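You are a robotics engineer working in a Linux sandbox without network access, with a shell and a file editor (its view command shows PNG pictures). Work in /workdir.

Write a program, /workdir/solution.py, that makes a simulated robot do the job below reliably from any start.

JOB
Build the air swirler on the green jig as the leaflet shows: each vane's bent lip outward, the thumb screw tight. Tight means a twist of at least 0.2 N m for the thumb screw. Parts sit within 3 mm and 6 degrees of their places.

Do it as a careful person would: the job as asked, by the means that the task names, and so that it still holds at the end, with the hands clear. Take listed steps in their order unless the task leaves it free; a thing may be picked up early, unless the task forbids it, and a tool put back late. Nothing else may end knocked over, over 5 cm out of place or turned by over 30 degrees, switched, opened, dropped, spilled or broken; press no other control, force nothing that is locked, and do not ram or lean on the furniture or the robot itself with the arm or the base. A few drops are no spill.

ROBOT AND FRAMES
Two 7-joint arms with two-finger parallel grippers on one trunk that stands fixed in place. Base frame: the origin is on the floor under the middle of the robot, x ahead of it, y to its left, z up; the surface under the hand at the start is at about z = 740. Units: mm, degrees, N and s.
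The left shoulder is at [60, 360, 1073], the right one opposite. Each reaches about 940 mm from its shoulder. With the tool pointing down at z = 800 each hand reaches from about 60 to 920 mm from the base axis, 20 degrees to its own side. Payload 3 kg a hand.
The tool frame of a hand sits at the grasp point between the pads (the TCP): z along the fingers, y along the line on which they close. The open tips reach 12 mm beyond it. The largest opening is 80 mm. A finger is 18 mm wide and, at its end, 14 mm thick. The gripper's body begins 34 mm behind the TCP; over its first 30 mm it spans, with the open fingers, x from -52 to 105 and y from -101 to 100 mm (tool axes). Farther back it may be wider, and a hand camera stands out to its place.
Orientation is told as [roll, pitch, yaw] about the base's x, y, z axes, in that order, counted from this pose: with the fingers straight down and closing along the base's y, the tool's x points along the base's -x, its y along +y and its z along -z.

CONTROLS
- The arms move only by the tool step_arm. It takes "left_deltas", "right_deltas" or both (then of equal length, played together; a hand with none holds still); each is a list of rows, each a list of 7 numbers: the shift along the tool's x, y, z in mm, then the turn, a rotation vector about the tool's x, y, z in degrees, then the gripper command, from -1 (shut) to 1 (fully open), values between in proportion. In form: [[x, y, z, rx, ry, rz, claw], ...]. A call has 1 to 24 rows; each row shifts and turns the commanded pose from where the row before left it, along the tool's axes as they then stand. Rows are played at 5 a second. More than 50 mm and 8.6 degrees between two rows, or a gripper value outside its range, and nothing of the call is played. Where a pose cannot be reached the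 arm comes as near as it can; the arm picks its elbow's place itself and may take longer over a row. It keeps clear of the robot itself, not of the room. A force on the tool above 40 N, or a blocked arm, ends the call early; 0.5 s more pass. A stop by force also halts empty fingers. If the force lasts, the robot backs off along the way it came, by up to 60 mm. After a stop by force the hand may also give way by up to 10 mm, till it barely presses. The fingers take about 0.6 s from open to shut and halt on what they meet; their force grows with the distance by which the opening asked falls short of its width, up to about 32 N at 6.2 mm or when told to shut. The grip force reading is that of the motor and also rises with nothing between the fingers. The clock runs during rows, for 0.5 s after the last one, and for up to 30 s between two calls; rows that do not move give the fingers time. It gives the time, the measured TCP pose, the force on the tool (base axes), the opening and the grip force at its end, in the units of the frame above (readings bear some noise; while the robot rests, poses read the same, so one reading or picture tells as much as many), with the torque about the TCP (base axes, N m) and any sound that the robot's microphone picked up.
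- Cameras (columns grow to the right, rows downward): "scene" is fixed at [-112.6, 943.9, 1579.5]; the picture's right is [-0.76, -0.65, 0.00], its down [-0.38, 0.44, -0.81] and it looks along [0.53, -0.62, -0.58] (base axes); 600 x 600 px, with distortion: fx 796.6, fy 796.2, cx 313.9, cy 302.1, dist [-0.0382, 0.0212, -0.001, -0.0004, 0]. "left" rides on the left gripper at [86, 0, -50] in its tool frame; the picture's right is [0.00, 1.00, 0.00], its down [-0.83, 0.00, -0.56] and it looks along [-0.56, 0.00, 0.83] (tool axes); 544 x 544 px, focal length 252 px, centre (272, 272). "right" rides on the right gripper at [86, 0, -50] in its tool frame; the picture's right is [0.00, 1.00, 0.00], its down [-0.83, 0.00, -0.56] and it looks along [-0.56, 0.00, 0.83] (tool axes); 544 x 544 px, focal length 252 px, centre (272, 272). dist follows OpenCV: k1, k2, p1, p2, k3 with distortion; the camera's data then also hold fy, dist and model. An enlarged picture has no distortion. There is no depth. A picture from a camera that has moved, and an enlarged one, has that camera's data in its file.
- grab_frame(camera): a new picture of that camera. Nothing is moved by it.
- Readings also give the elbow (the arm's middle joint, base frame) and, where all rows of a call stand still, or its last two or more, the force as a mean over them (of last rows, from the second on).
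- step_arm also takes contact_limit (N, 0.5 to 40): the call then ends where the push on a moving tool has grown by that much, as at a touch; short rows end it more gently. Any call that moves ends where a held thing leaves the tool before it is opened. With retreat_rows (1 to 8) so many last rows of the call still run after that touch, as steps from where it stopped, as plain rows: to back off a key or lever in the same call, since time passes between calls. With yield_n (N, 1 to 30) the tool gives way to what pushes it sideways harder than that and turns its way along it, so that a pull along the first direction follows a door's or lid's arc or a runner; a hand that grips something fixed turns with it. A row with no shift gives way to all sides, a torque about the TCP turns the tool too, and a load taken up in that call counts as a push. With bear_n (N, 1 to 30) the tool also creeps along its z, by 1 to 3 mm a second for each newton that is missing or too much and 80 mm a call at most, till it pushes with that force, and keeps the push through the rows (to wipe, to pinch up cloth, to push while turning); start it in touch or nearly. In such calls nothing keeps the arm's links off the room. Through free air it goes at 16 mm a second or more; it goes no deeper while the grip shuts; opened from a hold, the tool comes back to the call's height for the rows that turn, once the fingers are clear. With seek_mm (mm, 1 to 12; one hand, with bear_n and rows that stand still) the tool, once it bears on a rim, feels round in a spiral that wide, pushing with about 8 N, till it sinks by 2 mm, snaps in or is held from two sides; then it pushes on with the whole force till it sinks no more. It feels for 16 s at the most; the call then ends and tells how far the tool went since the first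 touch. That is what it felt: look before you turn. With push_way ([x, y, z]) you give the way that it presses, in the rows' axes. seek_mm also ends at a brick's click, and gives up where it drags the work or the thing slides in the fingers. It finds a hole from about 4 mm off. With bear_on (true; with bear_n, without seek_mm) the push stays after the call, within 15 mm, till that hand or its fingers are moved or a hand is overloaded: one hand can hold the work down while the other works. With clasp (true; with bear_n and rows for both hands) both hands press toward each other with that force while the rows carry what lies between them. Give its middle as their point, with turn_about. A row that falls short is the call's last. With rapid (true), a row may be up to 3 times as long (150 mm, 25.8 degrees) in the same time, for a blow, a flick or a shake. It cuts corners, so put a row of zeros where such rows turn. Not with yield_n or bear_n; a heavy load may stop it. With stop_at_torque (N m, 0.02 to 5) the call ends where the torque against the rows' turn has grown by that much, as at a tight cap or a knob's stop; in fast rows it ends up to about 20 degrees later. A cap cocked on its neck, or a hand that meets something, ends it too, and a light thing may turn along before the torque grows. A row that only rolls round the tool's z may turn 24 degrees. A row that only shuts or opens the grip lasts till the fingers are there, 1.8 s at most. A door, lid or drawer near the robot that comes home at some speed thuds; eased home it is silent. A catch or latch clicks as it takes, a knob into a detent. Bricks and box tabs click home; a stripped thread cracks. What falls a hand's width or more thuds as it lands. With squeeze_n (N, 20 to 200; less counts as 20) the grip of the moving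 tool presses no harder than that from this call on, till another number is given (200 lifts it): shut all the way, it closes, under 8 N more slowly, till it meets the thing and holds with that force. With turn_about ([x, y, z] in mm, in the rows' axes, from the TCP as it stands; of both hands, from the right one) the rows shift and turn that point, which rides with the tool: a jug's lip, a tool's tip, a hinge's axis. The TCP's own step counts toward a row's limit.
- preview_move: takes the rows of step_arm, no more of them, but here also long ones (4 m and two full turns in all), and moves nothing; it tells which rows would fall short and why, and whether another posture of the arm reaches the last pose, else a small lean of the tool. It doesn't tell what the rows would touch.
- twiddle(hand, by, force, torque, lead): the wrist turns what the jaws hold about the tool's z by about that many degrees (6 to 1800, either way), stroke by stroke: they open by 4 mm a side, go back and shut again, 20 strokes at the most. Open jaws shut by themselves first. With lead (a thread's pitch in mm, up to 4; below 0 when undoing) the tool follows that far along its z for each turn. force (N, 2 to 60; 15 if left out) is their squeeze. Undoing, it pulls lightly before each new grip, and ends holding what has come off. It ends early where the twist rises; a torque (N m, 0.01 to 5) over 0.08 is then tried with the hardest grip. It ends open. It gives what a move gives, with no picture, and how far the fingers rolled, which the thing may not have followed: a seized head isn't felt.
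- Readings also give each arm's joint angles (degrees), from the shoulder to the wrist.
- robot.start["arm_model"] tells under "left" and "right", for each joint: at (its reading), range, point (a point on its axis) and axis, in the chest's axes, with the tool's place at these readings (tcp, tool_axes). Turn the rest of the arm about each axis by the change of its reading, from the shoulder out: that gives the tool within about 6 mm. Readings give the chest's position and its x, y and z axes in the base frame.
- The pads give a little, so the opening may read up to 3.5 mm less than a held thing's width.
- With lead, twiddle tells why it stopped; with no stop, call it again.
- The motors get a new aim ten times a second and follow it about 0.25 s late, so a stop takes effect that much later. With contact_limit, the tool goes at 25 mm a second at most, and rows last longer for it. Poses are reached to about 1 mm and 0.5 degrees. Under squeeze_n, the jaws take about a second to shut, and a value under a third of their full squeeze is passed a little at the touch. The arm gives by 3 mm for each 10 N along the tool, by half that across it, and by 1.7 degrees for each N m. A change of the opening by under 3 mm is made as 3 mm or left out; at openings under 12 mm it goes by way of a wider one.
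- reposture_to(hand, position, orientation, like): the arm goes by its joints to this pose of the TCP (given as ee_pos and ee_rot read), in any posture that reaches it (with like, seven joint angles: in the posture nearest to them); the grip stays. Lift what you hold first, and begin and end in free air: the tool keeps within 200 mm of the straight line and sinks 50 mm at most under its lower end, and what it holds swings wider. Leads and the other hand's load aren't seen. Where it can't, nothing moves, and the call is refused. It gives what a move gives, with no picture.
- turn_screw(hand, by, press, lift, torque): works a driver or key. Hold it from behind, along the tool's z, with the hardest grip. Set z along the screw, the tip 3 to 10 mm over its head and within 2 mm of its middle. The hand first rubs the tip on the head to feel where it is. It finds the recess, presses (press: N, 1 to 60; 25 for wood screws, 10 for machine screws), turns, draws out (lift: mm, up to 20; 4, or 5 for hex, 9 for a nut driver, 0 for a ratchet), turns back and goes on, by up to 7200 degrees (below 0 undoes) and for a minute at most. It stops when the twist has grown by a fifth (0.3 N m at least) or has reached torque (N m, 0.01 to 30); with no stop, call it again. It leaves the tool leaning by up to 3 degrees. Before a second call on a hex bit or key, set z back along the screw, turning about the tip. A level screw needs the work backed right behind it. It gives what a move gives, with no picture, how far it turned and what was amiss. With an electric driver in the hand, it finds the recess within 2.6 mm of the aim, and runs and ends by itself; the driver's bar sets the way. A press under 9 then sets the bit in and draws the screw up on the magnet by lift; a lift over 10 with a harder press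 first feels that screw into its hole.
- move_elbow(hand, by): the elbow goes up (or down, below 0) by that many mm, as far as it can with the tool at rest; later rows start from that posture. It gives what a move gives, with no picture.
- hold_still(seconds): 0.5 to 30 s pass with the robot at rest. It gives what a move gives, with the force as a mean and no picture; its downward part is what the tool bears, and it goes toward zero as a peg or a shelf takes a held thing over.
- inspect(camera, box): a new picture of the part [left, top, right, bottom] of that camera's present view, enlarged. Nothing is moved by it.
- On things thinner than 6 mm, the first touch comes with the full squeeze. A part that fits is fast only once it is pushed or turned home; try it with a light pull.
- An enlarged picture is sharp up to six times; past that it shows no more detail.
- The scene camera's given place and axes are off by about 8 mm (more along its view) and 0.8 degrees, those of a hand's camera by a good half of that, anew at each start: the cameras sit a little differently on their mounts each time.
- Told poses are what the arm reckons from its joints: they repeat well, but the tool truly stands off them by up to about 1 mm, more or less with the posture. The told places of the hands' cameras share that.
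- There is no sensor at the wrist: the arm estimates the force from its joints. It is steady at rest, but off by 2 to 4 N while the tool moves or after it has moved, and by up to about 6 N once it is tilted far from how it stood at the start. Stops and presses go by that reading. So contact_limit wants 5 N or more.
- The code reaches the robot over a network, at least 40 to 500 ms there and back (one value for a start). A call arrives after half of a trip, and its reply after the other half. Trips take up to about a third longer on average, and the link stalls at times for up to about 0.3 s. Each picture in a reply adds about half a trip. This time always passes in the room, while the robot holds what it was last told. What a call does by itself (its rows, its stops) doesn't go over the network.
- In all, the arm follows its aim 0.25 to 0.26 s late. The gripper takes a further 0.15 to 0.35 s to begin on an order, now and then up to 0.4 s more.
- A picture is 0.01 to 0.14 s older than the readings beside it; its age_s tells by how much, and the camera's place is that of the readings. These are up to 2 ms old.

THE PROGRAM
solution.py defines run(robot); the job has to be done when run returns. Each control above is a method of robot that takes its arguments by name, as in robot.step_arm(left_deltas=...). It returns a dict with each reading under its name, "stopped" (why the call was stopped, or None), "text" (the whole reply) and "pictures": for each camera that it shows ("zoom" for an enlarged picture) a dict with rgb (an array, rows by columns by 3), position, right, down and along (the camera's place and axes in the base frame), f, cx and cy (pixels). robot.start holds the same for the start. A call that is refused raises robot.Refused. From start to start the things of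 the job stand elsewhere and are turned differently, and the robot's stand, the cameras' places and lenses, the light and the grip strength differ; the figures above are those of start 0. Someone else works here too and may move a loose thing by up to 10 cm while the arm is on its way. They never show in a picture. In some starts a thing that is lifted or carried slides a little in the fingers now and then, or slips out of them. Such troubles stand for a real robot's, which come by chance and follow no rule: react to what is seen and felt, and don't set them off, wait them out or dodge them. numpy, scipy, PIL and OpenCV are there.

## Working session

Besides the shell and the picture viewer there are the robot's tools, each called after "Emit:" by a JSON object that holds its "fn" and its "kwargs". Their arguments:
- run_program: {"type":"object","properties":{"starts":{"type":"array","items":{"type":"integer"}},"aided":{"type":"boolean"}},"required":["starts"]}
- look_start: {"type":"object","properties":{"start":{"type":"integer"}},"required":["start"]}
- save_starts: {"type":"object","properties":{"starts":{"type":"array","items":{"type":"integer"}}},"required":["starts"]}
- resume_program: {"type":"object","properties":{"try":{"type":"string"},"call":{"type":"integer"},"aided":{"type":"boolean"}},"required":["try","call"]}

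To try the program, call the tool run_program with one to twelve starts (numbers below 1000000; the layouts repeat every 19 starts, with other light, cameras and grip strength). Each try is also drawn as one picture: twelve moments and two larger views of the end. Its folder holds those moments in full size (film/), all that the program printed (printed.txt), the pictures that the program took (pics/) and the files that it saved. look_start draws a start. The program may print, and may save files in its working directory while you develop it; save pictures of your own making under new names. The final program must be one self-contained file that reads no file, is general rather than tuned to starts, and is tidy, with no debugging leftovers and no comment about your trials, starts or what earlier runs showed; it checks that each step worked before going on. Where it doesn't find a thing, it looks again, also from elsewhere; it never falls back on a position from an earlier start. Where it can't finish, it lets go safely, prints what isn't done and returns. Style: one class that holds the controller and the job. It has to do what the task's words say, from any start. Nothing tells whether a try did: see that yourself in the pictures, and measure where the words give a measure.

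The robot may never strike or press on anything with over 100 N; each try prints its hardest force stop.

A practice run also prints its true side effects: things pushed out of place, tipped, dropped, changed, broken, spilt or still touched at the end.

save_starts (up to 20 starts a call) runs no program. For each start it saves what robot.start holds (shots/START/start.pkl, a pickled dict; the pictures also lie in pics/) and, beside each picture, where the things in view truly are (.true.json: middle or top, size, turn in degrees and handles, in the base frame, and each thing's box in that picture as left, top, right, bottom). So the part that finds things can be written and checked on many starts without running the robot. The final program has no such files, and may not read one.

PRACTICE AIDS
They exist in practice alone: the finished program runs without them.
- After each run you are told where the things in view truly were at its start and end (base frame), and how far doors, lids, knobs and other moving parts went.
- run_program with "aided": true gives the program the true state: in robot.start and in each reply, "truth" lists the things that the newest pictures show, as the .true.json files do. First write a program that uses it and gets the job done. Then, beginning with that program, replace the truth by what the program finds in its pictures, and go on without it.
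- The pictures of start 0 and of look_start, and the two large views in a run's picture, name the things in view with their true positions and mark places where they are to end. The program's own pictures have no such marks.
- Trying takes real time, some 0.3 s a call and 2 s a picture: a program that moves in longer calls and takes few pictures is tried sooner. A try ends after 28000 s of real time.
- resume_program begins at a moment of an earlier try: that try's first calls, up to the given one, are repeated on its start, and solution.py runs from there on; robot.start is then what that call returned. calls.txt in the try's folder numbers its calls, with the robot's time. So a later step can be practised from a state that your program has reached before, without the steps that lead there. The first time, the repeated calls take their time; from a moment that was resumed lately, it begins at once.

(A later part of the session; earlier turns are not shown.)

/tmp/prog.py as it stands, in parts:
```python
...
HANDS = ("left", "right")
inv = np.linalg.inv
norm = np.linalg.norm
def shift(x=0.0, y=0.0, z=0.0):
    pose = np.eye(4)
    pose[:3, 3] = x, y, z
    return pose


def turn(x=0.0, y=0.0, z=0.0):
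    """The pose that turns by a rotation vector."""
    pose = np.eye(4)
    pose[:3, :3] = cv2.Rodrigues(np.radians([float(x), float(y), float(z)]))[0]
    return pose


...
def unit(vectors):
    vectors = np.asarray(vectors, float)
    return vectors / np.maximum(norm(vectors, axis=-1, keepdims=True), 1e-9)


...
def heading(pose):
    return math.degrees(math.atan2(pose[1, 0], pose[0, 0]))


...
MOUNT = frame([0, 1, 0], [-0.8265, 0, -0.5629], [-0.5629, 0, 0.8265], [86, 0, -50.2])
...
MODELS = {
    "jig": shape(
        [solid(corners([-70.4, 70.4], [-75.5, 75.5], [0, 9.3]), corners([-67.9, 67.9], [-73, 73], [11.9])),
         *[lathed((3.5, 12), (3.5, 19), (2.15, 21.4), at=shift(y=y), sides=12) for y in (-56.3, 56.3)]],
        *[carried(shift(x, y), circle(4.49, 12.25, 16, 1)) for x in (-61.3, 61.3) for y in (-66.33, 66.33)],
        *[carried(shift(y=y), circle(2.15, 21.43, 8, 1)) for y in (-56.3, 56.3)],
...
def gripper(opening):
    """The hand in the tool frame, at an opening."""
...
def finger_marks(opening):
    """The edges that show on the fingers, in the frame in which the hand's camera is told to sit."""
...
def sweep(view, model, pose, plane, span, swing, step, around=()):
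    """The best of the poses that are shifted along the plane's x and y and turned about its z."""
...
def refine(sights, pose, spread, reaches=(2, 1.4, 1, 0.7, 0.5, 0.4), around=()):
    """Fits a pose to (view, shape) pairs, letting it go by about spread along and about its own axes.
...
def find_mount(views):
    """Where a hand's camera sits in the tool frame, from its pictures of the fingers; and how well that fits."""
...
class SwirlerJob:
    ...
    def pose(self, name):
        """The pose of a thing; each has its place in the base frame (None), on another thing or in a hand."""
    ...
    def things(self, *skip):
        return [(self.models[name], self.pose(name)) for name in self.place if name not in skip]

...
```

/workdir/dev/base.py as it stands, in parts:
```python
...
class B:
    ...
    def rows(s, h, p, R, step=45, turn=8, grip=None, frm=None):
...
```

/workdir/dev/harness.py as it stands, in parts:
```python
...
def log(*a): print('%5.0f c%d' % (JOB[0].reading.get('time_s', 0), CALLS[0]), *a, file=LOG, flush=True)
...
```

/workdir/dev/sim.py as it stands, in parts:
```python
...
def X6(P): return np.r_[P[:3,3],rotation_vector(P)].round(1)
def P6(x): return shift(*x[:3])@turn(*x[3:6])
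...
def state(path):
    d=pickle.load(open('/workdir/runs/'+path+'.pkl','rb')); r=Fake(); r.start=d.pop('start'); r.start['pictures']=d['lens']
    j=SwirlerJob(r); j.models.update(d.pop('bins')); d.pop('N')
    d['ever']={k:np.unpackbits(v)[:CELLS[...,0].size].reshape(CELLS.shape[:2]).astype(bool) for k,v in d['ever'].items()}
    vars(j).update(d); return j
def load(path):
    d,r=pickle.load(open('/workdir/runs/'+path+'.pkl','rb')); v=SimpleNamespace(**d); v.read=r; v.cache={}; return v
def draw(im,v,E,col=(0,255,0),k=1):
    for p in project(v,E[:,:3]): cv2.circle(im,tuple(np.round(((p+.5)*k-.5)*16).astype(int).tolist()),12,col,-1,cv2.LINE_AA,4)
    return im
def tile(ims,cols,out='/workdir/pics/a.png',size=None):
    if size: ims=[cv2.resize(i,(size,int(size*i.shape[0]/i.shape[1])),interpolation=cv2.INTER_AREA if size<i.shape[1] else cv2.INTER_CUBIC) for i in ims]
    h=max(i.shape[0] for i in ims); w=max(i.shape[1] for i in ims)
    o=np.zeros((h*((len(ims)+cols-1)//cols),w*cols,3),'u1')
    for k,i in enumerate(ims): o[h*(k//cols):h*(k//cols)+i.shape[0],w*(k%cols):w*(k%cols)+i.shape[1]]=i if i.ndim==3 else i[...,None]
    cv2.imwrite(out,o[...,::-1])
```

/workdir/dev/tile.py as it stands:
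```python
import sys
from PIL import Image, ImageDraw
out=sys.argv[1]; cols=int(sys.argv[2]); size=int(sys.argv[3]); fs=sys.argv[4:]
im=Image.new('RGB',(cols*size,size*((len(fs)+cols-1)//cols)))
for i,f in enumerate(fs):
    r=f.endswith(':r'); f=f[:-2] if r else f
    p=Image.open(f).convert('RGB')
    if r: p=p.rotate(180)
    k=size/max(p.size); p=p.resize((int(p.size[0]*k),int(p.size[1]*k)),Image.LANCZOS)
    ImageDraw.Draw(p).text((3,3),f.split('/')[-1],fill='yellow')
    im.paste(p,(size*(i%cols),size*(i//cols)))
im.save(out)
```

Emit:
{"fn": "run_program", "kwargs": {"starts": [19,20,23,24,26,28]}}

```text
start 19: the program ran to its end; ended at 248 s after 173 calls; force stops 0; side effects: sw vane3 is still touched; picture: runs/014_start19/film.png
truly, at the start (base frame, mm): back plate middle [502.0, 135.0, 773.0], turned 143.0 degrees; swirl vane middle [482.0, -109.0, 769.0], turned 25.0 degrees; swirl vane middle [497.0, -141.0, 769.0], turned 25.0 degrees; swirl vane middle [513.0, -174.0, 769.0], turned 25.0 degrees; swirl vane middle [528.0, -206.0, 769.0], turned 25.0 degrees; swirl vane middle [543.0, -239.0, 769.0], turned 25.0 degrees; swirl vane middle [559.0, -271.0, 769.0], turned 25.0 degrees; shroud plate middle [577.0, 441.0, 747.0], turned 116.0 degrees; flame cone middle [773.0, -108.0, 750.0], turned -2.0 degrees; thumb screw middle [793.0, 106.0, 754.0], turned -111.0 degrees; swirler leaflet middle [941.0, 87.0, 873.0], turned -86.0 degrees; screw block middle [720.0, -250.0, 754.0], turned -90.0 degrees; vane comb middle [518.0, -194.0, 745.0], turned -65.0 degrees
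truly, at the end (base frame, mm): back plate middle [650.0, 20.0, 785.0], turned 150.0 degrees; swirl vane middle [626.0, -14.0, 781.0], turned -80.0 degrees; swirl vane middle [497.0, -141.0, 769.0], turned 25.0 degrees; swirl vane middle [635.0, 57.0, 792.0], turned 161.0 degrees; swirl vane middle [609.0, 24.0, 781.0], turned -140.0 degrees; swirl vane middle [543.0, -239.0, 769.0], turned 25.0 degrees; swirl vane middle [668.0, -18.0, 781.0], turned -20.0 degrees; shroud plate middle [577.0, 441.0, 747.0], turned 116.0 degrees; flame cone middle [773.0, -108.0, 750.0], turned -2.0 degrees; thumb screw middle [793.0, 106.0, 754.0], turned -111.0 degrees; vane comb middle [518.0, -194.0, 745.0], turned -65.0 degrees; swirler leaflet middle [941.0, 87.0, 873.0], turned -86.0 degrees; screw block middle [720.0, -250.0, 754.0], turned -90.0 degrees
FAILED RuntimeError('the vane 3 would not go into its seat')

start 20: the program ran to its end; ended at 407 s after 257 calls; force stops 0; side effects: sw screw is still touched; picture: runs/014_start20/film.png
truly, at the start (base frame, mm): back plate middle [687.0, 299.0, 773.0], turned -76.0 degrees; swirl vane middle [548.0, -4.0, 769.0], turned -36.0 degrees; swirl vane middle [527.0, -33.0, 769.0], turned -36.0 degrees; swirl vane middle [506.0, -62.0, 769.0], turned -36.0 degrees; swirl vane middle [485.0, -91.0, 769.0], turned -36.0 degrees; swirl vane middle [464.0, -121.0, 769.0], turned -36.0 degrees; swirl vane middle [443.0, -150.0, 769.0], turned -36.0 degrees; shroud plate middle [702.0, 492.0, 747.0], turned -121.0 degrees; flame cone middle [761.0, -223.0, 750.0], turned 27.0 degrees; thumb screw middle [676.0, -84.0, 754.0], turned -96.0 degrees; screw block middle [720.0, -150.0, 754.0],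 turned -90.0 degrees; vane comb middle [491.0, -77.0, 745.0], turned -126.0 degrees; parts bin middle [940.0, -350.0, 800.0], turned -94.0 degrees
truly, at the end (base frame, mm): back plate middle [650.0, 120.0, 785.0], turned -90.0 degrees; swirl vane middle [692.0, 116.0, 781.0], turned 40.0 degrees; swirl vane middle [610.0, 124.0, 781.0], turned -140.0 degrees; swirl vane middle [668.0, 82.0, 781.0], turned -20.0 degrees; swirl vane middle [627.0, 86.0, 781.0], turned -80.0 degrees; swirl vane middle [674.0, 153.0, 781.0], turned 101.0 degrees; swirl vane middle [633.0, 157.0, 781.0], turned 161.0 degrees; shroud plate middle [650.0, 120.0, 806.0], turned -150.0 degrees; flame cone middle [651.0, 120.0, 824.0], turned 28.0 degrees; thumb screw middle [644.0, 82.0, 884.0], turned 154.0 degrees; vane comb middle [491.0, -77.0, 745.0], turned -126.0 degrees; screw block middle [720.0, -150.0, 754.0], turned -90.0 degrees; swirler leaflet middle [957.0, 64.0, 873.0], turned -89.0 degrees
FAILED RuntimeError('the left hand did not get where it should')

start 23: the program ran to its end; ended at 568 s after 275 calls; force stops 0; side effects: none; picture: runs/014_start23/film.png
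truly, at the start (base frame, mm): back plate middle [594.0, 153.0, 773.0], turned 92.0 degrees; swirl vane middle [725.0, -65.0, 769.0], turned -8.0 degrees; swirl vane middle [720.0, -100.0, 769.0], turned -8.0 degrees; swirl vane middle [715.0, -136.0, 769.0], turned -8.0 degrees; swirl vane middle [710.0, -171.0, 769.0], turned -8.0 degrees; swirl vane middle [705.0, -207.0, 769.0], turned -8.0 degrees; swirl vane middle [699.0, -243.0, 769.0], turned -8.0 degrees; shroud plate middle [829.0, 415.0, 747.0], turned -124.0 degrees; flame cone middle [833.0, 243.0, 750.0], turned -128.0 degrees; thumb screw middle [910.0, -128.0, 754.0], turned -30.0 degrees; vane comb middle [708.0, -156.0, 745.0], turned -98.0 degrees; screw block middle [870.0, -200.0, 754.0], turned -90.0 degrees
truly, at the end (base frame, mm): back plate middle [800.0, 70.0, 785.0], turned 90.0 degrees; swirl vane middle [824.0, 103.0, 781.0], turned 100.0 degrees; swirl vane middle [841.0, 66.0, 781.0], turned 40.0 degrees; swirl vane middle [818.0, 32.0, 781.0], turned -20.0 degrees; swirl vane middle [783.0, 107.0, 781.0], turned 161.0 degrees; swirl vane middle [759.0, 74.0, 781.0], turned -140.0 degrees; swirl vane middle [776.0, 36.0, 781.0], turned -80.0 degrees; shroud plate middle [829.0, 415.0, 747.0], turned -124.0 degrees; flame cone middle [833.0, 243.0, 750.0], turned -128.0 degrees; thumb screw middle [910.0, -128.0, 754.0], turned -30.0 degrees; parts bin middle [1090.0, 540.0, 800.0], turned -87.0 degrees; swirler leaflet middle [1101.0, 92.0, 873.0], turned -90.0 degrees
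FAILED RuntimeError('the shroud plate could not be taken')

start 24: the program ran to its end; ended at 221 s after 147 calls; force stops 0; side effects: none; picture: runs/014_start24/film.png
truly, at the start (base frame, mm): back plate middle [651.0, 219.0, 773.0], turned 165.0 degrees; swirl vane middle [592.0, -103.0, 769.0], turned 0.0 degrees; swirl vane middle [592.0, -139.0, 769.0], turned 0.0 degrees; swirl vane middle [592.0, -175.0, 769.0], turned 0.0 degrees; swirl vane middle [592.0, -211.0, 769.0], turned 0.0 degrees; swirl vane middle [592.0, -247.0, 769.0], turned 0.0 degrees; swirl vane middle [592.0, -283.0, 769.0], turned 0.0 degrees; shroud plate middle [592.0, 454.0, 747.0], turned 116.0 degrees; flame cone middle [430.0, 19.0, 750.0], turned -26.0 degrees; thumb screw middle [768.0, -294.0, 754.0], turned 139.0 degrees; screw block middle [670.0, -250.0, 754.0], turned -90.0 degrees; vane comb middle [588.0, -196.0, 745.0], turned -90.0 degrees; swirler leaflet middle [922.0, 48.0, 873.0], turned -92.0 degrees; parts bin middle [890.0, -450.0, 800.0], turned -94.0 degrees
truly, at the end (base frame, mm): back plate middle [600.0, 20.0, 785.0], turned 150.0 degrees; swirl vane middle [559.0, 23.0, 781.0], turned -140.0 degrees; swirl vane middle [618.0, -18.0, 781.0], turned -20.0 degrees; swirl vane middle [591.0, -134.0, 753.0], turned -29.0 degrees; swirl vane middle [592.0, -211.0, 769.0], turned 0.0 degrees; swirl vane middle [592.0, -247.0, 769.0], turned 0.0 degrees; swirl vane middle [583.0, 58.0, 781.0], turned 161.0 degrees; shroud plate middle [592.0, 454.0, 747.0], turned 116.0 degrees; flame cone middle [430.0, 19.0, 750.0], turned -26.0 degrees; thumb screw middle [768.0, -294.0, 754.0], turned 139.0 degrees; vane comb middle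 [588.0, -196.0, 745.0], turned -90.0 degrees; screw block middle [670.0, -250.0, 754.0], turned -90.0 degrees; swirler leaflet middle [922.0, 48.0, 873.0], turned -92.0 degrees
FAILED RuntimeError('the vane 3 slipped out of the fingers')

start 26: the program ran to its end; ended at 590 s after 260 calls; force stops 0; side effects: none; picture: runs/014_start26/film.png
truly, at the start (base frame, mm): back plate middle [537.0, 78.0, 773.0], turned 106.0 degrees; swirl vane middle [636.0, -176.0, 769.0], turned 19.0 degrees; swirl vane middle [648.0, -210.0, 769.0], turned 19.0 degrees; swirl vane middle [660.0, -244.0, 769.0], turned 19.0 degrees; swirl vane middle [672.0, -278.0, 769.0], turned 19.0 degrees; swirl vane middle [684.0, -312.0, 769.0], turned 19.0 degrees; swirl vane middle [696.0, -346.0, 769.0], turned 19.0 degrees; shroud plate middle [734.0, 400.0, 747.0], turned -131.0 degrees; flame cone middle [836.0, 64.0, 750.0], turned 25.0 degrees; thumb screw middle [538.0, -268.0, 754.0], turned 106.0 degrees; vane comb middle [663.0, -265.0, 745.0], turned -71.0 degrees; screw block middle [770.0, -250.0, 754.0], turned -90.0 degrees
truly, at the end (base frame, mm): back plate middle [700.0, 19.0, 785.0], turned 90.0 degrees; swirl vane middle [659.0, 24.0, 781.0], turned -140.0 degrees; swirl vane middle [676.0, -14.0, 781.0], turned -80.0 degrees; swirl vane middle [741.0, 15.0, 781.0], turned 41.0 degrees; swirl vane middle [683.0, 57.0, 781.0], turned 160.0 degrees; swirl vane middle [717.0, -18.0, 781.0], turned -20.0 degrees; swirl vane middle [724.0, 52.0, 781.0], turned 100.0 degrees; shroud plate middle [699.0, 19.0, 806.0], turned -150.0 degrees; flame cone middle [700.0, 19.0, 824.0], turned 130.0 degrees; thumb screw middle [700.0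, 19.0, 826.0], turned -121.0 degrees; vane comb middle [663.0, -265.0, 745.0], turned -71.0 degrees
END 589.6

start 28: the program ran to its end; ended at 273 s after 149 calls; force stops 0; side effects: sw vane6 is still touched; picture: runs/014_start28/film.png
truly, at the start (base frame, mm): back plate middle [565.0, 100.0, 773.0], turned -61.0 degrees; swirl vane middle [737.0, -101.0, 769.0], turned 3.0 degrees; swirl vane middle [738.0, -137.0, 769.0], turned 3.0 degrees; swirl vane middle [740.0, -172.0, 769.0], turned 3.0 degrees; swirl vane middle [742.0, -208.0, 769.0], turned 3.0 degrees; swirl vane middle [743.0, -244.0, 769.0], turned 3.0 degrees; swirl vane middle [745.0, -280.0, 769.0], turned 3.0 degrees; shroud plate middle [738.0, 308.0, 747.0], turned 99.0 degrees; flame cone middle [586.0, -310.0, 750.0], turned 74.0 degrees; thumb screw middle [660.0, -370.0, 754.0], turned -25.0 degrees; vane comb middle [737.0, -193.0, 745.0], turned -87.0 degrees; screw block middle [820.0, -250.0, 754.0], turned -90.0 degrees
truly, at the end (base frame, mm): back plate middle [750.0, 20.0, 785.0], turned -90.0 degrees; swirl vane middle [774.0, 53.0, 781.0], turned 100.0 degrees; swirl vane middle [738.0, -136.0, 769.0], turned 3.0 degrees; swirl vane middle [740.0, -172.0, 769.0], turned 3.0 degrees; swirl vane middle [742.0, -208.0, 769.0], turned 3.0 degrees; swirl vane middle [743.0, -244.0, 769.0], turned 3.0 degrees; swirl vane middle [731.0, 60.0, 794.0], turned 159.0 degrees; shroud plate middle [738.0, 308.0, 747.0], turned 99.0 degrees; flame cone middle [586.0, -310.0, 750.0], turned 74.0 degrees; swirler leaflet middle [1001.0, 34.0, 873.0], turned -98.0 degrees; vane comb middle [737.0, -193.0, 745.0], turned -87.0 degrees; screw block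 middle [820.0, -250.0, 754.0], turned -90.0 degrees
FAILED RuntimeError('the vane 6 would not go into its seat')
```

```bash
cd /workdir/runs && awk '/plan shroud/{f=1} f' 014_start26/log.txt | grep -v "offset" | cut -c1-260 | tail -70; cat 014_start26/printed.txt
```

```text
left_mean force: [-1.22, -0.95, -1.2]
left_moment: [0.2, -0.2, 0.1]
left_opening: 64.4
left_gripper_force: 0.0
left_joint angles: [10.7, -32.1, -27.6, 149.8, -16.6, 60.3, -4.7]
left_elbow: [-37.1, 417.0, 1379.9]
right_ee_pos: [700.0, 19.5, 857.5]
right_ee_rot: [-0.8, -0.4, -85.2]
right_ft_force: [-0.3, 0.1, 1.0]
right_mean force: [-0.34, 0.18, 0.92]
right_moment: [0.08, -0.06, 0.12]
right_opening: 41.4
right_gripper_force: 0.1
right_joint angles: [42.5, 51.5, -16.9, 73.7, 15.6, 58.0, 108.4]
right_elbow: [295.0, -176.9, 1208.0]
chest position: [0.1, 0.2, 1073.1]
chest axes: [[1.0, 0.0, 0.0], [0.0, 1.0, 0.0], [0.0, 0.0, 1.0]]
fingers rolled: 1060.0
strokes: 7 [700.   19.5 857.5]
  542 c253   call twiddle None | fingers rolled: 900.0 strokes: 6
  542 c253 time_s: 542.5
left_ee_pos: [420.4, 479.7, 1051.3]
left_ee_rot: [0.2, 0.0, 0.0]
left_ft_force: [-0.7, -1.6, -2.0]
left_mean force: [-0.68, -1.59, -2.09]
left_moment: [0.16, -0.15, -0.07]
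left_opening: 64.4
left_gripper_force: 0.0
left_joint angles: [10.7, -32.1, -27.5, 149.8, -16.6, 60.3, -4.8]
left_elbow: [-37.1, 417.0, 1379.9]
right_ee_pos: [699.9, 19.9, 854.9]
right_ee_rot: [-0.5, -0.1, -85.8]
right_ft_force: [-0.4, -1.5, 1.7]
right_mean force: [-0.43, -1.52, 1.55]
right_moment: [0.2, -0.03, 0.1]
right_opening: 41.3
right_gripper_force: 0.0
right_joint angles: [40.1, 50.9, -13.2, 74.4, 12.4, 56.5, 110.4]
right_elbow: [299.0, -184.0, 1209.9]
chest position: [0.1, 0.2, 1073.1]
chest axes: [[1.0, 0.0, 0.0], [0.0, 1.0, 0.0], [0.0, 0.0, 1.0]]
fingers rolled: 900.0
strokes: 6 [699.9  19.9 854.9]
  579 c254   call twiddle it turns too hard, or the strokes slip, at about 0.29 N m | fingers rolled: 251.0 strokes: 4 stopped: it turns too hard, or the strokes slip, at about 0.29 N m
  579 c254 time_s: 579.2
left_ee_pos: [420.4, 479.7, 1051.3]
left_ee_rot: [0.2, 0.0, 0.0]
left_ft_force: [-0.3, -0.4, -2.2]
left_mean force: [-0.26, -0.4, -2.28]
left_moment: [0.08, -0.22, 0.11]
left_opening: 64.4
left_gripper_force: 0.0
left_joint angles: [10.6, -32.1, -27.5, 149.8, -16.5, 60.3, -4.8]
left_elbow: [-37.1, 417.0, 1379.9]
right_ee_pos: [700.3, 19.4, 854.2]
right_ee_rot: [0.1, 1.0, 11.6]
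right_ft_force: [-0.5, -1.0, 0.8]
right_mean force: [-0.55, -0.81, 0.85]
right_moment: [0.14, -0.07, 0.12]
right_opening: 41.0
right_gripper_force: 0.1
right_joint angles: [27.6, 50.5, 4.2, 73.9, -3.4, 56.7, 20.6]
right_elbow: [319.8, -218.0, 1211.0]
chest position: [0.1, 0.2, 1073.1]
chest axes: [[1.0, 0.0, 0.0], [0.0, 1.0, 0.0], [0.0, 0.0, 1.0]]
fingers rolled: 251.0
strokes: 4
stopped: it turns too hard, or the strokes slip, at about 0.29 N m [700.3  19.4 854.2]
  583 c258 < tighten None cpu 0.3
  590 c260 END
END 589.6
```

```bash
cd /workdir/runs && awk '/> seat left vane 3|> seat right vane 3/{f=1} f' 014_start19/log.txt | cut -c1-170 | head -36; echo; awk '/> seat .* vane 6/{f=1} f' 014_start28/log.txt | cut -c1-170 | head -24
```

```text
  198 c132 > seat left vane 3 back plate <9 40 10 h130 l0> 7.4
  203 c134   fit v43 vane 3 q0.77 d 1.2 -0.0 1.0 -0.1 0.5 -0.7 <637 60 787 h160 l1>
  203 c134   fit v43 vane 3 q0.77 d 1.3 -0.0 1.1 -0.1 0.5 -0.7 <637 60 788 h160 l1>
  203 c134   fit v43 back plate q1.00 d 1.0 -1.4 -2.2 -0.0 -0.0 -0.1 <652 19 750 h30 l0>
  205 c136   fit v44 vane 3 q0.77 d 0.2 -0.2 0.0 0.1 -0.5 -0.1 <639 59 786 h160 l1>
  205 c136   fit v44 vane 3 q0.78 d -0.2 -0.2 -0.2 0.1 -0.4 0.0 <640 59 786 h160 l0>
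  205 c136   fit v44 back plate q0.99 d 0.4 0.0 -2.3 0.0 -0.0 0.0 <653 19 750 h30 l0>
  205 c136 > lower left <643 57 794 h161 l0> 7.4 [ 3.2  0.3 33.8] 2.8
  206 c137   offset [-0.08  0.7   2.77]
  208 c138   offset [ 0.12 -0.2   2.07]
  209 c139   offset [ 0.12 -0.1   1.77]
  211 c140   call step_arm stopped in row 8 (left hand): the force on the tool changed by as much as was asked; the commanded pose now lies on the row's line, as far alon
  211 c140   eased [643.1  56.7 802.7] F [-0.5  0.6 -0.2] open 2.7
  211 c140   offset [ 0.52 -0.3   9.17]
  211 c140 < lower False cpu 0.0
  211 c140   offset [ 0.47 -0.34  9.17]
  213 c143   fit v45 vane 3 q0.73 d 0.3 -0.0 1.3 -0.1 1.1 -0.2 <639 59 785 h160 l1>
  213 c143   fit v45 vane 3 q0.73 d 0.3 -0.0 1.3 -0.1 1.1 -0.2 <639 59 785 h160 l1>
  213 c143   fit v45 back plate q1.00 d -0.1 0.1 -2.1 -0.0 -0.0 -0.0 <652 19 750 h30 l0>
  213 c143 > lower left <643 57 792 h161 l1> 7.4 [ 3.5  0.3 32.5] 2.8
  215 c144   offset [-0.38  0.46 -0.58]
  216 c145   offset [-0.48  0.36 -0.18]
  217 c146   offset [ 0.02 -0.44  0.92]
  219 c147   call step_arm stopped in row 6 (left hand): the force on the tool changed by as much as was asked; the commanded pose now lies on the row's line, as far alon
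  219 c147   eased [643.8  56.5 802.8] F [-0.1  1.1  0.4] open 2.7
  219 c147   offset [ 0.42 -0.44 10.52]
  219 c147 < lower False cpu 0.0
  219 c147   offset [ 0.39 -0.31 10.53]
  221 c150   fit v46 vane 3 q0.72 d 0.3 -0.1 0.0 -0.1 -0.0 0.0 <639 59 783 h160 l0>
  221 c150   fit v46 vane 3 q0.72 d -0.2 -0.0 -0.6 -0.1 -0.3 0.2 <640 59 782 h160 l1>
  221 c150   fit v46 back plate q1.00 d -0.0 0.1 -2.4 -0.0 -0.0 -0.0 <652 19 750 h30 l0>
  221 c150 > lower left <644 57 792 h161 l1> 7.4 [ 3.8  0.4 32.5] 2.8
  223 c151   offset [-0.24  0.23 -0.06]
  224 c152   offset [-0.1   0.24  0.05]
  225 c153   offset [0.41 0.01 1.13]
  227 c154   call step_arm stopped in row 6 (left hand): the force on the tool changed by as much as was asked; the commanded pose now lies on the row's line, as far alon

  186 c98 > seat right vane 6 back plate <-31 28 10 h-170 l0> 7.4
  193 c101   fit v40 vane 6 q0.55 d -0.9 -0.1 0.2 0.8 2.7 -0.1 <737 59 784 h160 l3>
  193 c101   fit v40 vane 6 q0.50 d -22.6 0.7 -4.9 1.0 22.4 -2.4 <757 50 779 h158 l22>
  193 c101   fit v40 back plate q0.97 d -0.2 1.0 0.4 -0.1 0.1 -0.1 <749 20 752 h-30 l0>
  193 c101 > lower right <738 59 796 h-20 l5> 7.4 [-4.7 -0.1 33. ] 2.8
  196 c102   offset [ 0.61 -0.54  1.42]
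  197 c103   offset [ 0.01  0.36 -0.08]
  199 c104   offset [0.01 0.46 0.12]
  201 c105   offset [0.01 0.36 0.12]
  203 c106   call step_arm stopped in row 9 (right hand): the force on the tool changed by as much as was asked; the commanded pose now lies on the row's line, as far alo
  203 c106   eased [738.6  58.4 803.3] F [-2.4 -0.3  0.4] open 2.5
  203 c106   offset [ 0.61 -0.14  7.62]
  203 c106 < lower False cpu 0.0
  203 c106   offset [ 0.59 -0.11  7.62]
  206 c109   fit v41 vane 6 q0.52 d -0.6 0.3 0.1 0.9 1.0 1.7 <737 59 783 h162 l1>
  206 c109   fit v41 vane 6 q0.51 d -1.7 -0.1 2.5 0.1 -2.3 0.2 <738 59 785 h160 l2>
  206 c109   fit v41 back plate q0.96 d -0.2 0.1 0.6 -0.1 0.1 0.0 <749 20 753 h-30 l0>
  206 c109 > lower right <738 58 796 h-22 l5> 7.4 [-4.1  0.2 32.9] 2.8
  209 c110   offset [ 0.61  0.47 -0.41]
  210 c111   offset [-0.29 -0.03 -0.11]
  212 c112   offset [-0.19 -0.13  0.29]
  215 c113   call step_arm stopped in row 9 (right hand): the force on the tool changed by as much as was asked; the commanded pose now lies on the row's line, as far alo
  215 c113   eased [738.  58. 803.] F [-2.5 -0.9  1.2] open 2.5
  215 c113   offset [ 0.13 -0.46  7.29]
```

```bash
cd /workdir/runs && grep -h "mount q" 014_*/log.txt | cut -c1-80; grep -E "fit v.* (back plate|vane)" 014_start19/log.txt | cut -c1-120 | sed -n '4,34p'; cd ..; python3 dev/tile.py pics/a.png 3 540 runs/014_start19/v044.jpg runs/014_start28/v040.jpg runs/014_start28/v041.jpg
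```

```text
   14 c10   mount q1.00 5.0 2.4 -12.3 -0.0 0.2 0.3
   20 c16   mount q1.00 0.4 3.8 2.4 0.1 -0.2 0.6
   14 c10   mount q0.95 1.8 3.3 -1.3 -0.3 0.0 -0.2
   20 c16   mount q0.98 0.1 2.4 5.2 0.0 -0.1 0.0
   16 c10   mount q1.00 1.3 4.2 -12.1 -0.1 0.4 -0.3
   26 c16   mount q1.00 0.6 -2.8 -9.7 0.2 0.5 0.1
   14 c10   mount q0.99 -3.4 -0.9 -6.3 -0.1 0.1 -0.4
   21 c16   mount q0.97 -0.8 3.9 4.4 -0.2 0.3 -0.2
   14 c10   mount q0.99 -3.1 0.6 8.1 -0.0 0.4 0.4
   22 c16   mount q0.99 3.4 -1.4 5.5 0.2 0.0 -0.4
   17 c10   mount q0.99 -3.3 -2.2 -0.9 0.0 0.2 0.2
   26 c16   mount q0.99 4.9 -0.9 3.1 -0.1 -0.4 -0.1
   38 c37   fit v23 vane 3 q0.26 d -0.0 -0.2 -0.2 0.2 0.3 -0.1 <528 -209 751 h-155 l0>
   38 c37   fit v23 vane 4 q0.19 d 0.1 -0.3 -0.2 0.1 0.1 0.1 <512 -177 751 h-155 l0>
   38 c37   fit v23 vane 5 q0.27 d 0.2 -0.6 -0.4 0.2 -0.1 -0.1 <497 -144 751 h-155 l0>
   38 c37   fit v23 vane 6 q0.34 d 0.2 -0.5 -0.3 0.3 -0.1 -0.2 <481 -111 751 h-155 l0>
   38 c37   fit v23 vane 1 q0.87 d -0.1 0.2 -0.6 -0.4 -0.1 0.4 <482 -111 750 h26 l0>
   38 c37   fit v23 vane 2 q0.82 d -0.2 0.3 -0.8 -0.2 0.1 0.5 <497 -144 750 h26 l0>
   38 c37   fit v23 vane 3 q0.69 d -0.2 0.2 -0.6 -0.1 0.1 0.6 <512 -177 750 h26 l0>
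   38 c37   fit v23 vane 4 q0.65 d -0.3 0.3 -0.5 -0.2 0.2 0.8 <527 -209 750 h26 l0>
   38 c37   fit v23 vane 5 q0.60 d -0.4 -0.4 0.4 0.3 -0.1 0.0 <543 -243 751 h25 l0>
   38 c37   fit v23 vane 6 q0.80 d -0.4 0.0 0.0 0.0 0.2 0.0 <558 -275 751 h25 l0>
   64 c52   fit v30 back plate q1.00 d -1.9 0.3 -2.6 0.0 0.0 -0.0 <502 133 737 h23 l0>
   75 c59   fit v31 back plate q1.00 d 0.1 0.4 0.4 0.1 -0.0 -0.0 <652 20 776 h30 l0>
   86 c67   fit v32 back plate q1.00 d 0.4 -0.0 0.1 -0.0 -0.0 -0.1 <651 18 750 h30 l0>
   91 c70   fit v33 vane 4 q0.78 d -0.0 -0.8 -0.0 -0.0 -0.2 -0.9 <525 -211 749 h24 l1>
  108 c78   fit v34 vane 4 q0.81 d -0.4 0.1 -0.0 0.1 0.0 -0.4 <611 27 785 h-141 l0>
  108 c78   fit v34 back plate q1.00 d 3.0 1.9 -2.1 -0.0 -0.0 -0.0 <652 21 750 h30 l0>
  119 c86   fit v35 back plate q1.00 d -0.1 0.0 -2.5 -0.1 -0.0 0.0 <652 21 749 h30 l0>
  119 c86   fit v35 vane 4 q0.87 d -0.1 -0.3 1.1 -0.0 -0.1 -0.2 <612 30 761 h-140 l0>
  122 c88   fit v36 vane 1 q0.76 d -0.4 -0.1 -0.1 -0.2 -0.3 0.0 <481 -113 749 h25 l0>
  135 c95   fit v37 vane 1 q0.83 d -0.2 0.1 -0.6 -0.3 0.9 -0.4 <625 -9 785 h-80 l1>
  135 c95   fit v37 back plate q0.99 d -2.5 -1.8 -2.3 0.0 -0.0 -0.0 <651 19 750 h30 l0>
  147 c104   fit v38 back plate q1.00 d 0.1 -0.3 -2.5 0.0 -0.0 0.1 <651 18 750 h30 l0>
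  147 c104   fit v38 vane 1 q0.75 d 0.1 -0.2 0.8 0.0 -0.6 -0.0 <623 -12 760 h-80 l1>
  155 c108   fit v39 vane 6 q0.67 d -0.1 -0.0 0.0 -0.2 -0.1 -0.2 <556 -276 751 h25 l0>
  167 c115   fit v40 vane 6 q0.63 d 0.2 -0.4 -0.2 0.4 0.9 0.6 <664 -21 784 h-19 l1>
  167 c115   fit v40 vane 6 q0.64 d -8.1 0.2 -6.5 1.9 13.4 -0.2 <657 -17 778 h-20 l14>
  167 c115   fit v40 back plate q0.98 d -0.1 1.7 1.3 -0.1 -0.1 0.1 <650 20 753 h30 l0>
  178 c123   fit v41 back plate q1.00 d 0.3 -0.4 0.9 -0.1 -0.2 -0.0 <651 20 753 h30 l0>
  178 c123   fit v41 vane 6 q0.90 d -0.4 -0.1 1.0 -0.2 -0.1 -0.8 <663 -20 764 h-21 l0>
  189 c127   fit v42 vane 3 q0.82 d -0.3 0.3 -0.0 0.6 -0.4 -0.3 <509 -178 748 h25 l1>
  203 c134   fit v43 vane 3 q0.77 d 1.2 -0.0 1.0 -0.1 0.5 -0.7 <637 60 787 h160 l1>
```

View /workdir/pics/a.png

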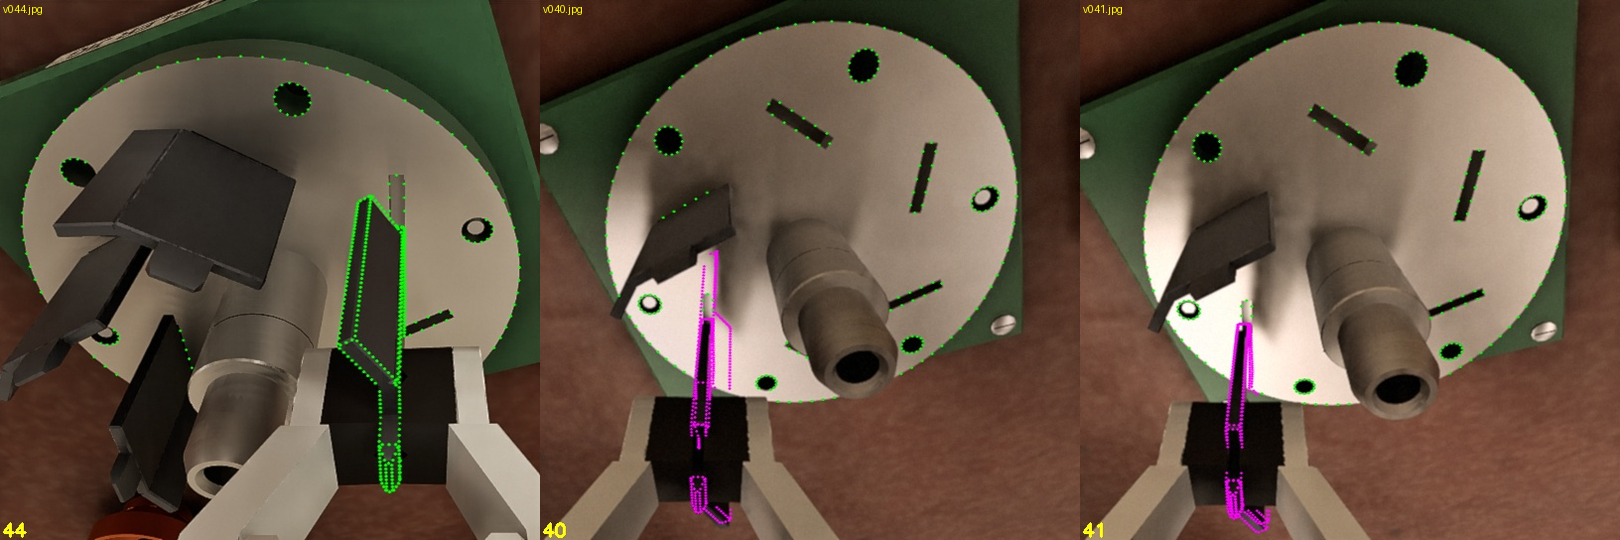

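```bash
cd /workdir/dev && cat > c4.py <<'E'
from sim import *
for run in ('014_start19','014_start20','014_start23','014_start24','014_start26','014_start28'):
    L=open(f'/workdir/runs/{run}/log.txt').read()
    for h,ids in (('left',(1,2,3)),('right',(4,5,6))):
        vs=[load(f'{run}/v{i:03d}') for i in ids]
        m,q=find_mount(vs)
        z=[]
        for n,dz in re.findall(r'fit v(\d+) back plate q(?:1.00|0.9\d) d \S+ \S+ (\S+) .* (?:74\d|75\d) h',L):
            v=load(f'{run}/v{int(n):03d}')
            if v.hand==h and int(n)>30: z.append(float(dz))
        print(run,h,[v.opening for v in vs],X6(inv(MOUNT)@m),'f',round(vs[0].f),'dz',len(z),np.round(np.median(z),1) if z else None)
E
python3 c4.py
```

```text
014_start19 left [3.5, 79.9, 79.9] [  5.    2.4 -12.3  -0.    0.2   0.3] f 842 dz 11 -2.3
014_start19 right [3.5, 79.7, 79.7] [ 0.4  3.8  2.4  0.1 -0.2  0.6] f 842 dz 2 1.1
014_start20 left [2.1, 79.8, 79.8] [ 1.8  3.3 -1.3 -0.3  0.  -0.2] f 842 dz 10 0.1
014_start20 right [2.6, 80.1, 80.1] [ 0.1  2.4  5.2  0.  -0.1  0. ] f 842 dz 2 1.0
014_start23 left [3.0, 79.9, 79.9] [  1.3   4.2 -12.1  -0.1   0.4  -0.3] f 842 dz 10 -1.5
014_start23 right [2.0, 79.9, 79.9] [ 0.6 -2.8 -9.7  0.2  0.5  0.1] f 842 dz 0 None
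014_start24 left [2.1, 80.0, 80.0] [-3.4 -0.9 -6.3 -0.1  0.1 -0.4] f 842 dz 5 0.1
014_start24 right [2.9, 80.0, 80.0] [-0.8  3.9  4.4 -0.2  0.3 -0.2] f 842 dz 3 1.2
014_start26 left [3.6, 79.4, 79.4] [-3.1  0.6  8.1 -0.   0.4  0.4] f 842 dz 1 0.3
014_start26 right [3.8, 79.9, 79.9] [ 3.4 -1.4  5.5  0.2  0.  -0.4] f 842 dz 12 0.8
014_start28 left [3.1, 80.0, 80.0] [-3.3 -2.2 -0.9  0.   0.2  0.2] f 842 dz 4 0.1
014_start28 right [3.1, 80.0, 80.0] [ 4.9 -0.9  3.1 -0.1 -0.4 -0.1] f 842 dz 6 0.6
```

```bash
cd /workdir/dev && cat > c5.py <<'E'
from sim import *
def mounts(run,xy,hand):
    L=open(f'/workdir/runs/{run}/log.txt').read(); out=[]
    for n in sorted(set(re.findall(r'fit v(\d+) back plate q(?:1.00|0.9\d) d .* (?:74[89]|75\d) h',L)),key=int):
        v=load(f'{run}/v{int(n):03d}')
        if v.hand!=hand or v.read['place']['back plate'][0]!='jig': continue
        j=state(sorted(glob.glob(f'/workdir/runs/{run}/s*.pkl'))[0][14:-4]); j.place=v.read['place']; j.reading=v.read['read']
        around=j.things('back plate')+[(gripper(round(v.opening)),v.tool)]
        p=sweep(v,MODELS['back plate'],j.pose('back plate'),shift(*j.pose('back plate')[:3,3]),4,1,1,around)
        for _ in range(2): p,q=refine([(v,MODELS['back plate'])],p,[4,4,4,2,2,2],around=around)
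        T=shift(*xy,752)@turn(z=round(heading(p)/30)*30)
        out.append(X6(inv(MOUNT)@inv(v.tool)@T@inv(p)@v.camera))
        print(n,round(q,2),X6(p),'tool h',round(heading(v.tool)),'dist',round(norm(p[:3,3]-v.camera[:3,3])),out[-1])
    print(run,hand,'finger',X6(inv(MOUNT)@inv(v.tool)@v.camera) if v.hand==hand else '', 'plate',np.mean(out,0).round(1))
mounts('014_start19',(650,20),'left')
mounts('014_start26',(700,19.4),'right')
print([pickle.load(open(f'/workdir/shots/{s}/start.pkl','rb'))['pictures']['left']['f'] for s in range(8)])
E
python3 c5.py
```

```text
32 1.0 [651.   18.4 749.5   0.    0.   30. ] tool h 105 dist 195 [  4.4   2.2 -15.4  -0.    0.2   0.3]
34 1.0 [652.3  21.4 749.9  -0.   -0.1  30. ] tool h -140 dist 176 [  5.2   1.5 -15.6   0.    0.2   0.3]
35 1.0 [652.2  21.4 749.4  -0.1  -0.1  30. ] tool h -140 dist 214 [  5.1   1.8 -16.    0.    0.3   0.4]
37 0.99 [650.9  18.6 749.7   0.   -0.   30. ] tool h 100 dist 147 [  4.3   2.4 -15.1  -0.    0.2   0.3]
38 1.0 [651.1  18.4 749.5  -0.   -0.   30.1] tool h 100 dist 192 [  4.3   2.3 -15.5  -0.    0.1   0.4]
43 1.0 [652.2  18.9 749.8  -0.   -0.   30. ] tool h 160 dist 177 [  5.4   1.7 -15.6   0.    0.2   0.4]
44 0.99 [652.5  19.1 749.6  -0.   -0.   30.1] tool h 161 dist 175 [  5.2   1.5 -15.8   0.    0.1   0.4]
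45 1.0 [652.4  19.1 749.8  -0.   -0.   30.1] tool h 161 dist 172 [  5.2   1.6 -15.6   0.    0.1   0.4]
46 1.0 [652.4  19.2 749.5  -0.   -0.   30. ] tool h 161 dist 170 [  5.1   1.6 -15.8   0.    0.2   0.4]
47 1.0 [652.2  19.1 749.8   0.   -0.   30.1] tool h 161 dist 171 [  5.3   1.6 -15.4  -0.    0.1   0.4]
48 1.0 [652.2  19.  749.6   0.    0.   30. ] tool h 161 dist 169 [  5.3   1.5 -15.7  -0.1   0.2   0.4]
014_start19 left finger [  5.    2.4 -12.3  -0.    0.2   0.3] plate [  5.    1.8 -15.6  -0.    0.2   0.4]
29 1.0 [699.5  19.9 752.5   0.3   0.  -30. ] tool h -105 dist 179 [ 2.8 -1.2  5.8  0.4  0.  -0.5]
31 0.99 [700.   19.6 753.    0.2  -0.1 -30. ] tool h -140 dist 159 [ 3.1 -1.4  6.1  0.4  0.1 -0.5]
32 1.0 [700.1  19.8 752.6   0.2  -0.2 -30. ] tool h -140 dist 199 [ 3.  -1.2  5.8  0.4  0.1 -0.5]
34 1.0 [699.6  20.1 753.4   0.2   0.2 -30. ] tool h -80 dist 157 [ 3.2 -2.1  6.1  0.4  0.  -0.5]
35 1.0 [699.5  20.1 752.8   0.2   0.2 -30.1] tool h -80 dist 198 [ 3.1 -1.6  5.7  0.4  0.  -0.5]
37 0.99 [699.3  19.5 753.    0.3   0.  -30.1] tool h -80 dist 128 [ 2.4 -1.5  6.4  0.5  0.2 -0.4]
38 0.99 [699.1  19.8 752.7   0.2   0.2 -30. ] tool h -79 dist 177 [ 2.7 -1.3  6.   0.5 -0.  -0.5]
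40 1.0 [699.6  19.8 753.1  -0.   -0.4 -30. ] tool h 160 dist 131 [ 3.2 -0.8  6.7  0.5  0.  -0.5]
41 1.0 [699.9  19.6 752.7  -0.   -0.3 -30. ] tool h 161 dist 178 [ 3.2 -0.6  6.4  0.5  0.1 -0.5]
43 0.96 [699.3  19.3 752.8  -0.1   0.3 -30.1] tool h -20 dist 131 [ 3.2 -1.6  5.9  0.5 -0.  -0.6]
44 0.97 [699.2  19.1 752.9  -0.    0.3 -29.9] tool h -19 dist 179 [ 2.9 -1.6  6.1  0.4 -0.  -0.4]
46 0.99 [699.3  19.8 752.9   0.3  -0.1 -29.9] tool h -140 dist 133 [ 2.8 -1.   6.5  0.5 -0.1 -0.4]
47 1.0 [699.4  20.  752.6   0.2  -0.1 -29.9] tool h -139 dist 180 [ 2.6 -0.9  6.2  0.4 -0.  -0.4]
014_start26 right finger  plate [ 2.9 -1.3  6.1  0.4  0.  -0.5]
[252.4, 252.4, 252.4, 252.4, 252.4, 252.4, 252.4, 252.4]
```

```bash
cd /workdir/dev && cat > c6.py <<'E'
from sim import *
run='014_start19'
ims=[]
for col,m in (((0,255,0),[5.,2.4,-12.3,0,0.2,0.3]),((255,0,255),[5.,1.8,-15.6,0,0.2,0.4])):
  for i in (1,2,3):
    v=load(f'{run}/v{i:03d}'); v.camera=inv(MOUNT)@MOUNT@P6(m)
    fm=finger_marks(v.opening); im=cv2.resize(v.rgb,None,fx=1,fy=1)
    im=np.clip(255*(im/255.)**0.6,0,255).astype('u1')
    ims.append(draw(im,v,fm.marks,col))
tile(ims,3)
E
python3 c6.py
```

```text
(no output)
```

View /workdir/pics/a.png

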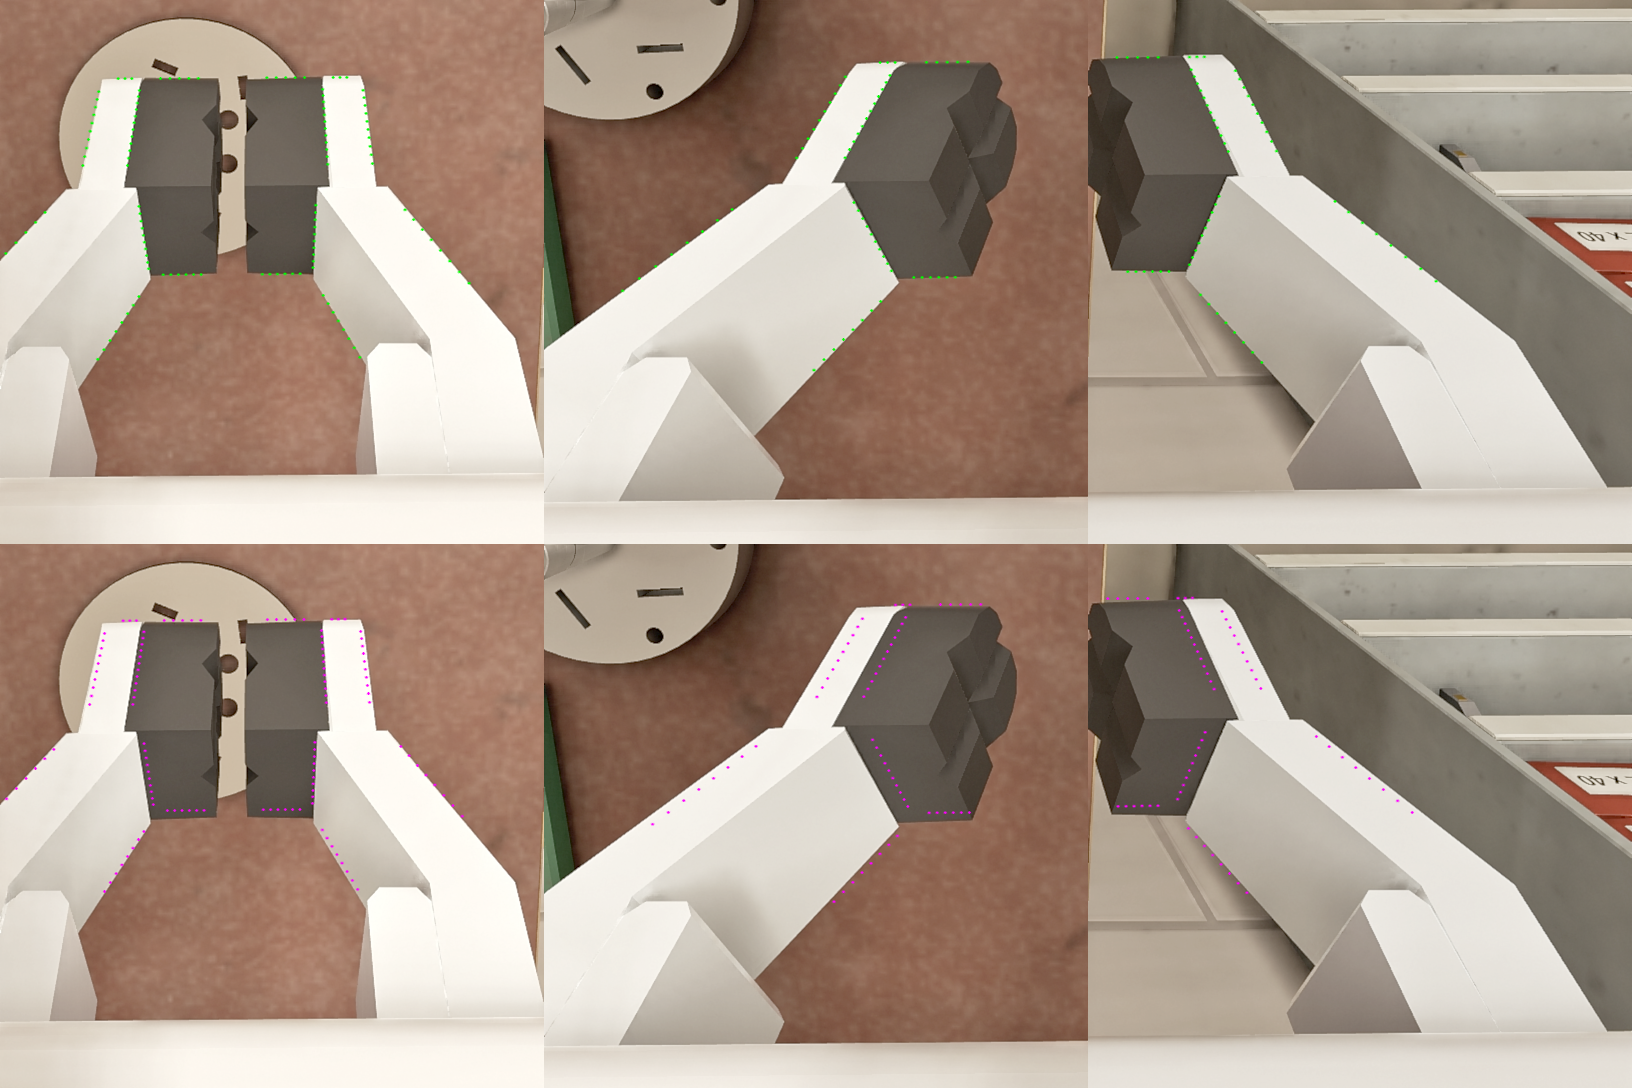

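```bash
cd /workdir/dev && cat > c7.py <<'E'
from sim import *
for run in sorted(glob.glob('/workdir/runs/01[34]_*')):
    run=run[14:]; L=open(f'/workdir/runs/{run}/log.txt').read(); rows={h:[] for h in HANDS}; mz={}
    j=state(sorted(glob.glob(f'/workdir/runs/{run}/s*.pkl'))[0][14:-4])
    for n,name,x,y,z,h in re.findall(r'fit v(\d+) (back plate|shroud plate|comb|jig) q(?:1.00|0.9\d) d .* <(\d+) (-?\d+) (7[345]\d) h(-?\d+)',L):
        v=load(f'{run}/v{int(n):03d}'); j.place=v.read['place']; j.reading=v.read['read']
        if name in j.place and j.place[name][0] in HANDS: continue
        zt=752 if name in j.place and j.place[name][0]=='jig' else 740
        around=j.things(name)+[(gripper(round(v.opening)),v.tool)]
        p=shift(int(x),int(y),int(z))@turn(z=int(h))
        for _ in range(3): p,q=refine([(v,MODELS[name])],p,[4,4,6,.2,.2,2],around=around)
        d=p[:3,3]-v.camera[:3,3]
        if q>.9: rows[v.hand].append((norm(d),(zt-p[2,3])/abs(unit(d)[2]),name[0]))
        mz[v.hand]=X6(inv(MOUNT)@inv(v.tool)@v.camera)[2]
    for h in HANDS:
        r=sorted(rows[h]); bins=[[e for d,e,_ in r if a<d<=b] for a,b in ((0,150),(150,190),(190,260),(260,600))]
        print(run,h[0],mz.get(h),[round(float(np.mean(b)),1) if b else None for b in bins],' '.join('%s%.0f:%.1f'%(n,d,e) for d,e,n in r if d>260))
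E
python3 c7.py
```

```text
013_start0 l 14.7 [-1.5, -0.8, -1.0, -0.7] s379:0.5 b430:0.6 c465:-3.3 j543:-0.5
013_start0 r -3.7 [-1.6, -0.9, -1.5, None] 
013_start1 l 0.5 [None, -0.2, 0.0, 2.3] b450:2.3 s463:2.5 j497:1.9
013_start1 r None [None, None, None, None] 
013_start11 l -7.3 [-0.3, 0.0, 0.8, 1.5] s378:1.3 b435:1.4 j560:1.7
013_start11 r -12.3 [None, -0.0, 0.5, None] 
013_start13 l 0.3 [None, 0.3, 0.6, 2.1] b417:2.1 s471:2.5 j569:1.7
013_start13 r None [None, None, None, None] 
013_start4 l 1.6 [-0.3, -0.7, -0.5, 0.5] s410:0.6 b454:0.6 j503:0.2
013_start4 r None [None, None, None, None] 
013_start5 l -7.8 [-1.2, -0.8, -0.3, 1.3] s409:1.5 b459:1.4 j542:1.2
013_start5 r None [None, None, None, None] 
014_start19 l -12.3 [2.6, 3.1, 3.0, 4.4] s406:4.4 b455:4.6 c491:3.1 j568:5.5
014_start19 r 2.4 [-1.4, -1.0, -0.9, None] 
014_start20 l -1.3 [-0.4, -0.1, 0.4, 1.6] b451:1.5 s465:2.3 j498:0.9
014_start20 r 5.2 [None, -2.0, -0.7, None] 
014_start23 l -12.1 [2.0, 2.3, 2.5, 3.5] s426:4.0 b469:3.6 j516:2.9
014_start23 r -9.7 [None, -1.4, -1.2, None] 
014_start24 l -6.3 [-0.3, -0.1, 0.3, 1.4] s409:1.9 b457:1.5 j539:0.9
014_start24 r 4.4 [-1.6, -1.0, -0.3, None] 
014_start26 l 8.1 [None, -0.3, None, 1.5] s462:1.9 b476:1.1 j568:1.5
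014_start26 r 5.5 [-1.1, -0.9, -0.7, None] 
014_start28 l -0.9 [None, -0.1, 0.2, 1.8] b475:1.6 s480:2.0 j600:1.4
014_start28 r 3.1 [-0.6, None, -0.1, None] 
```

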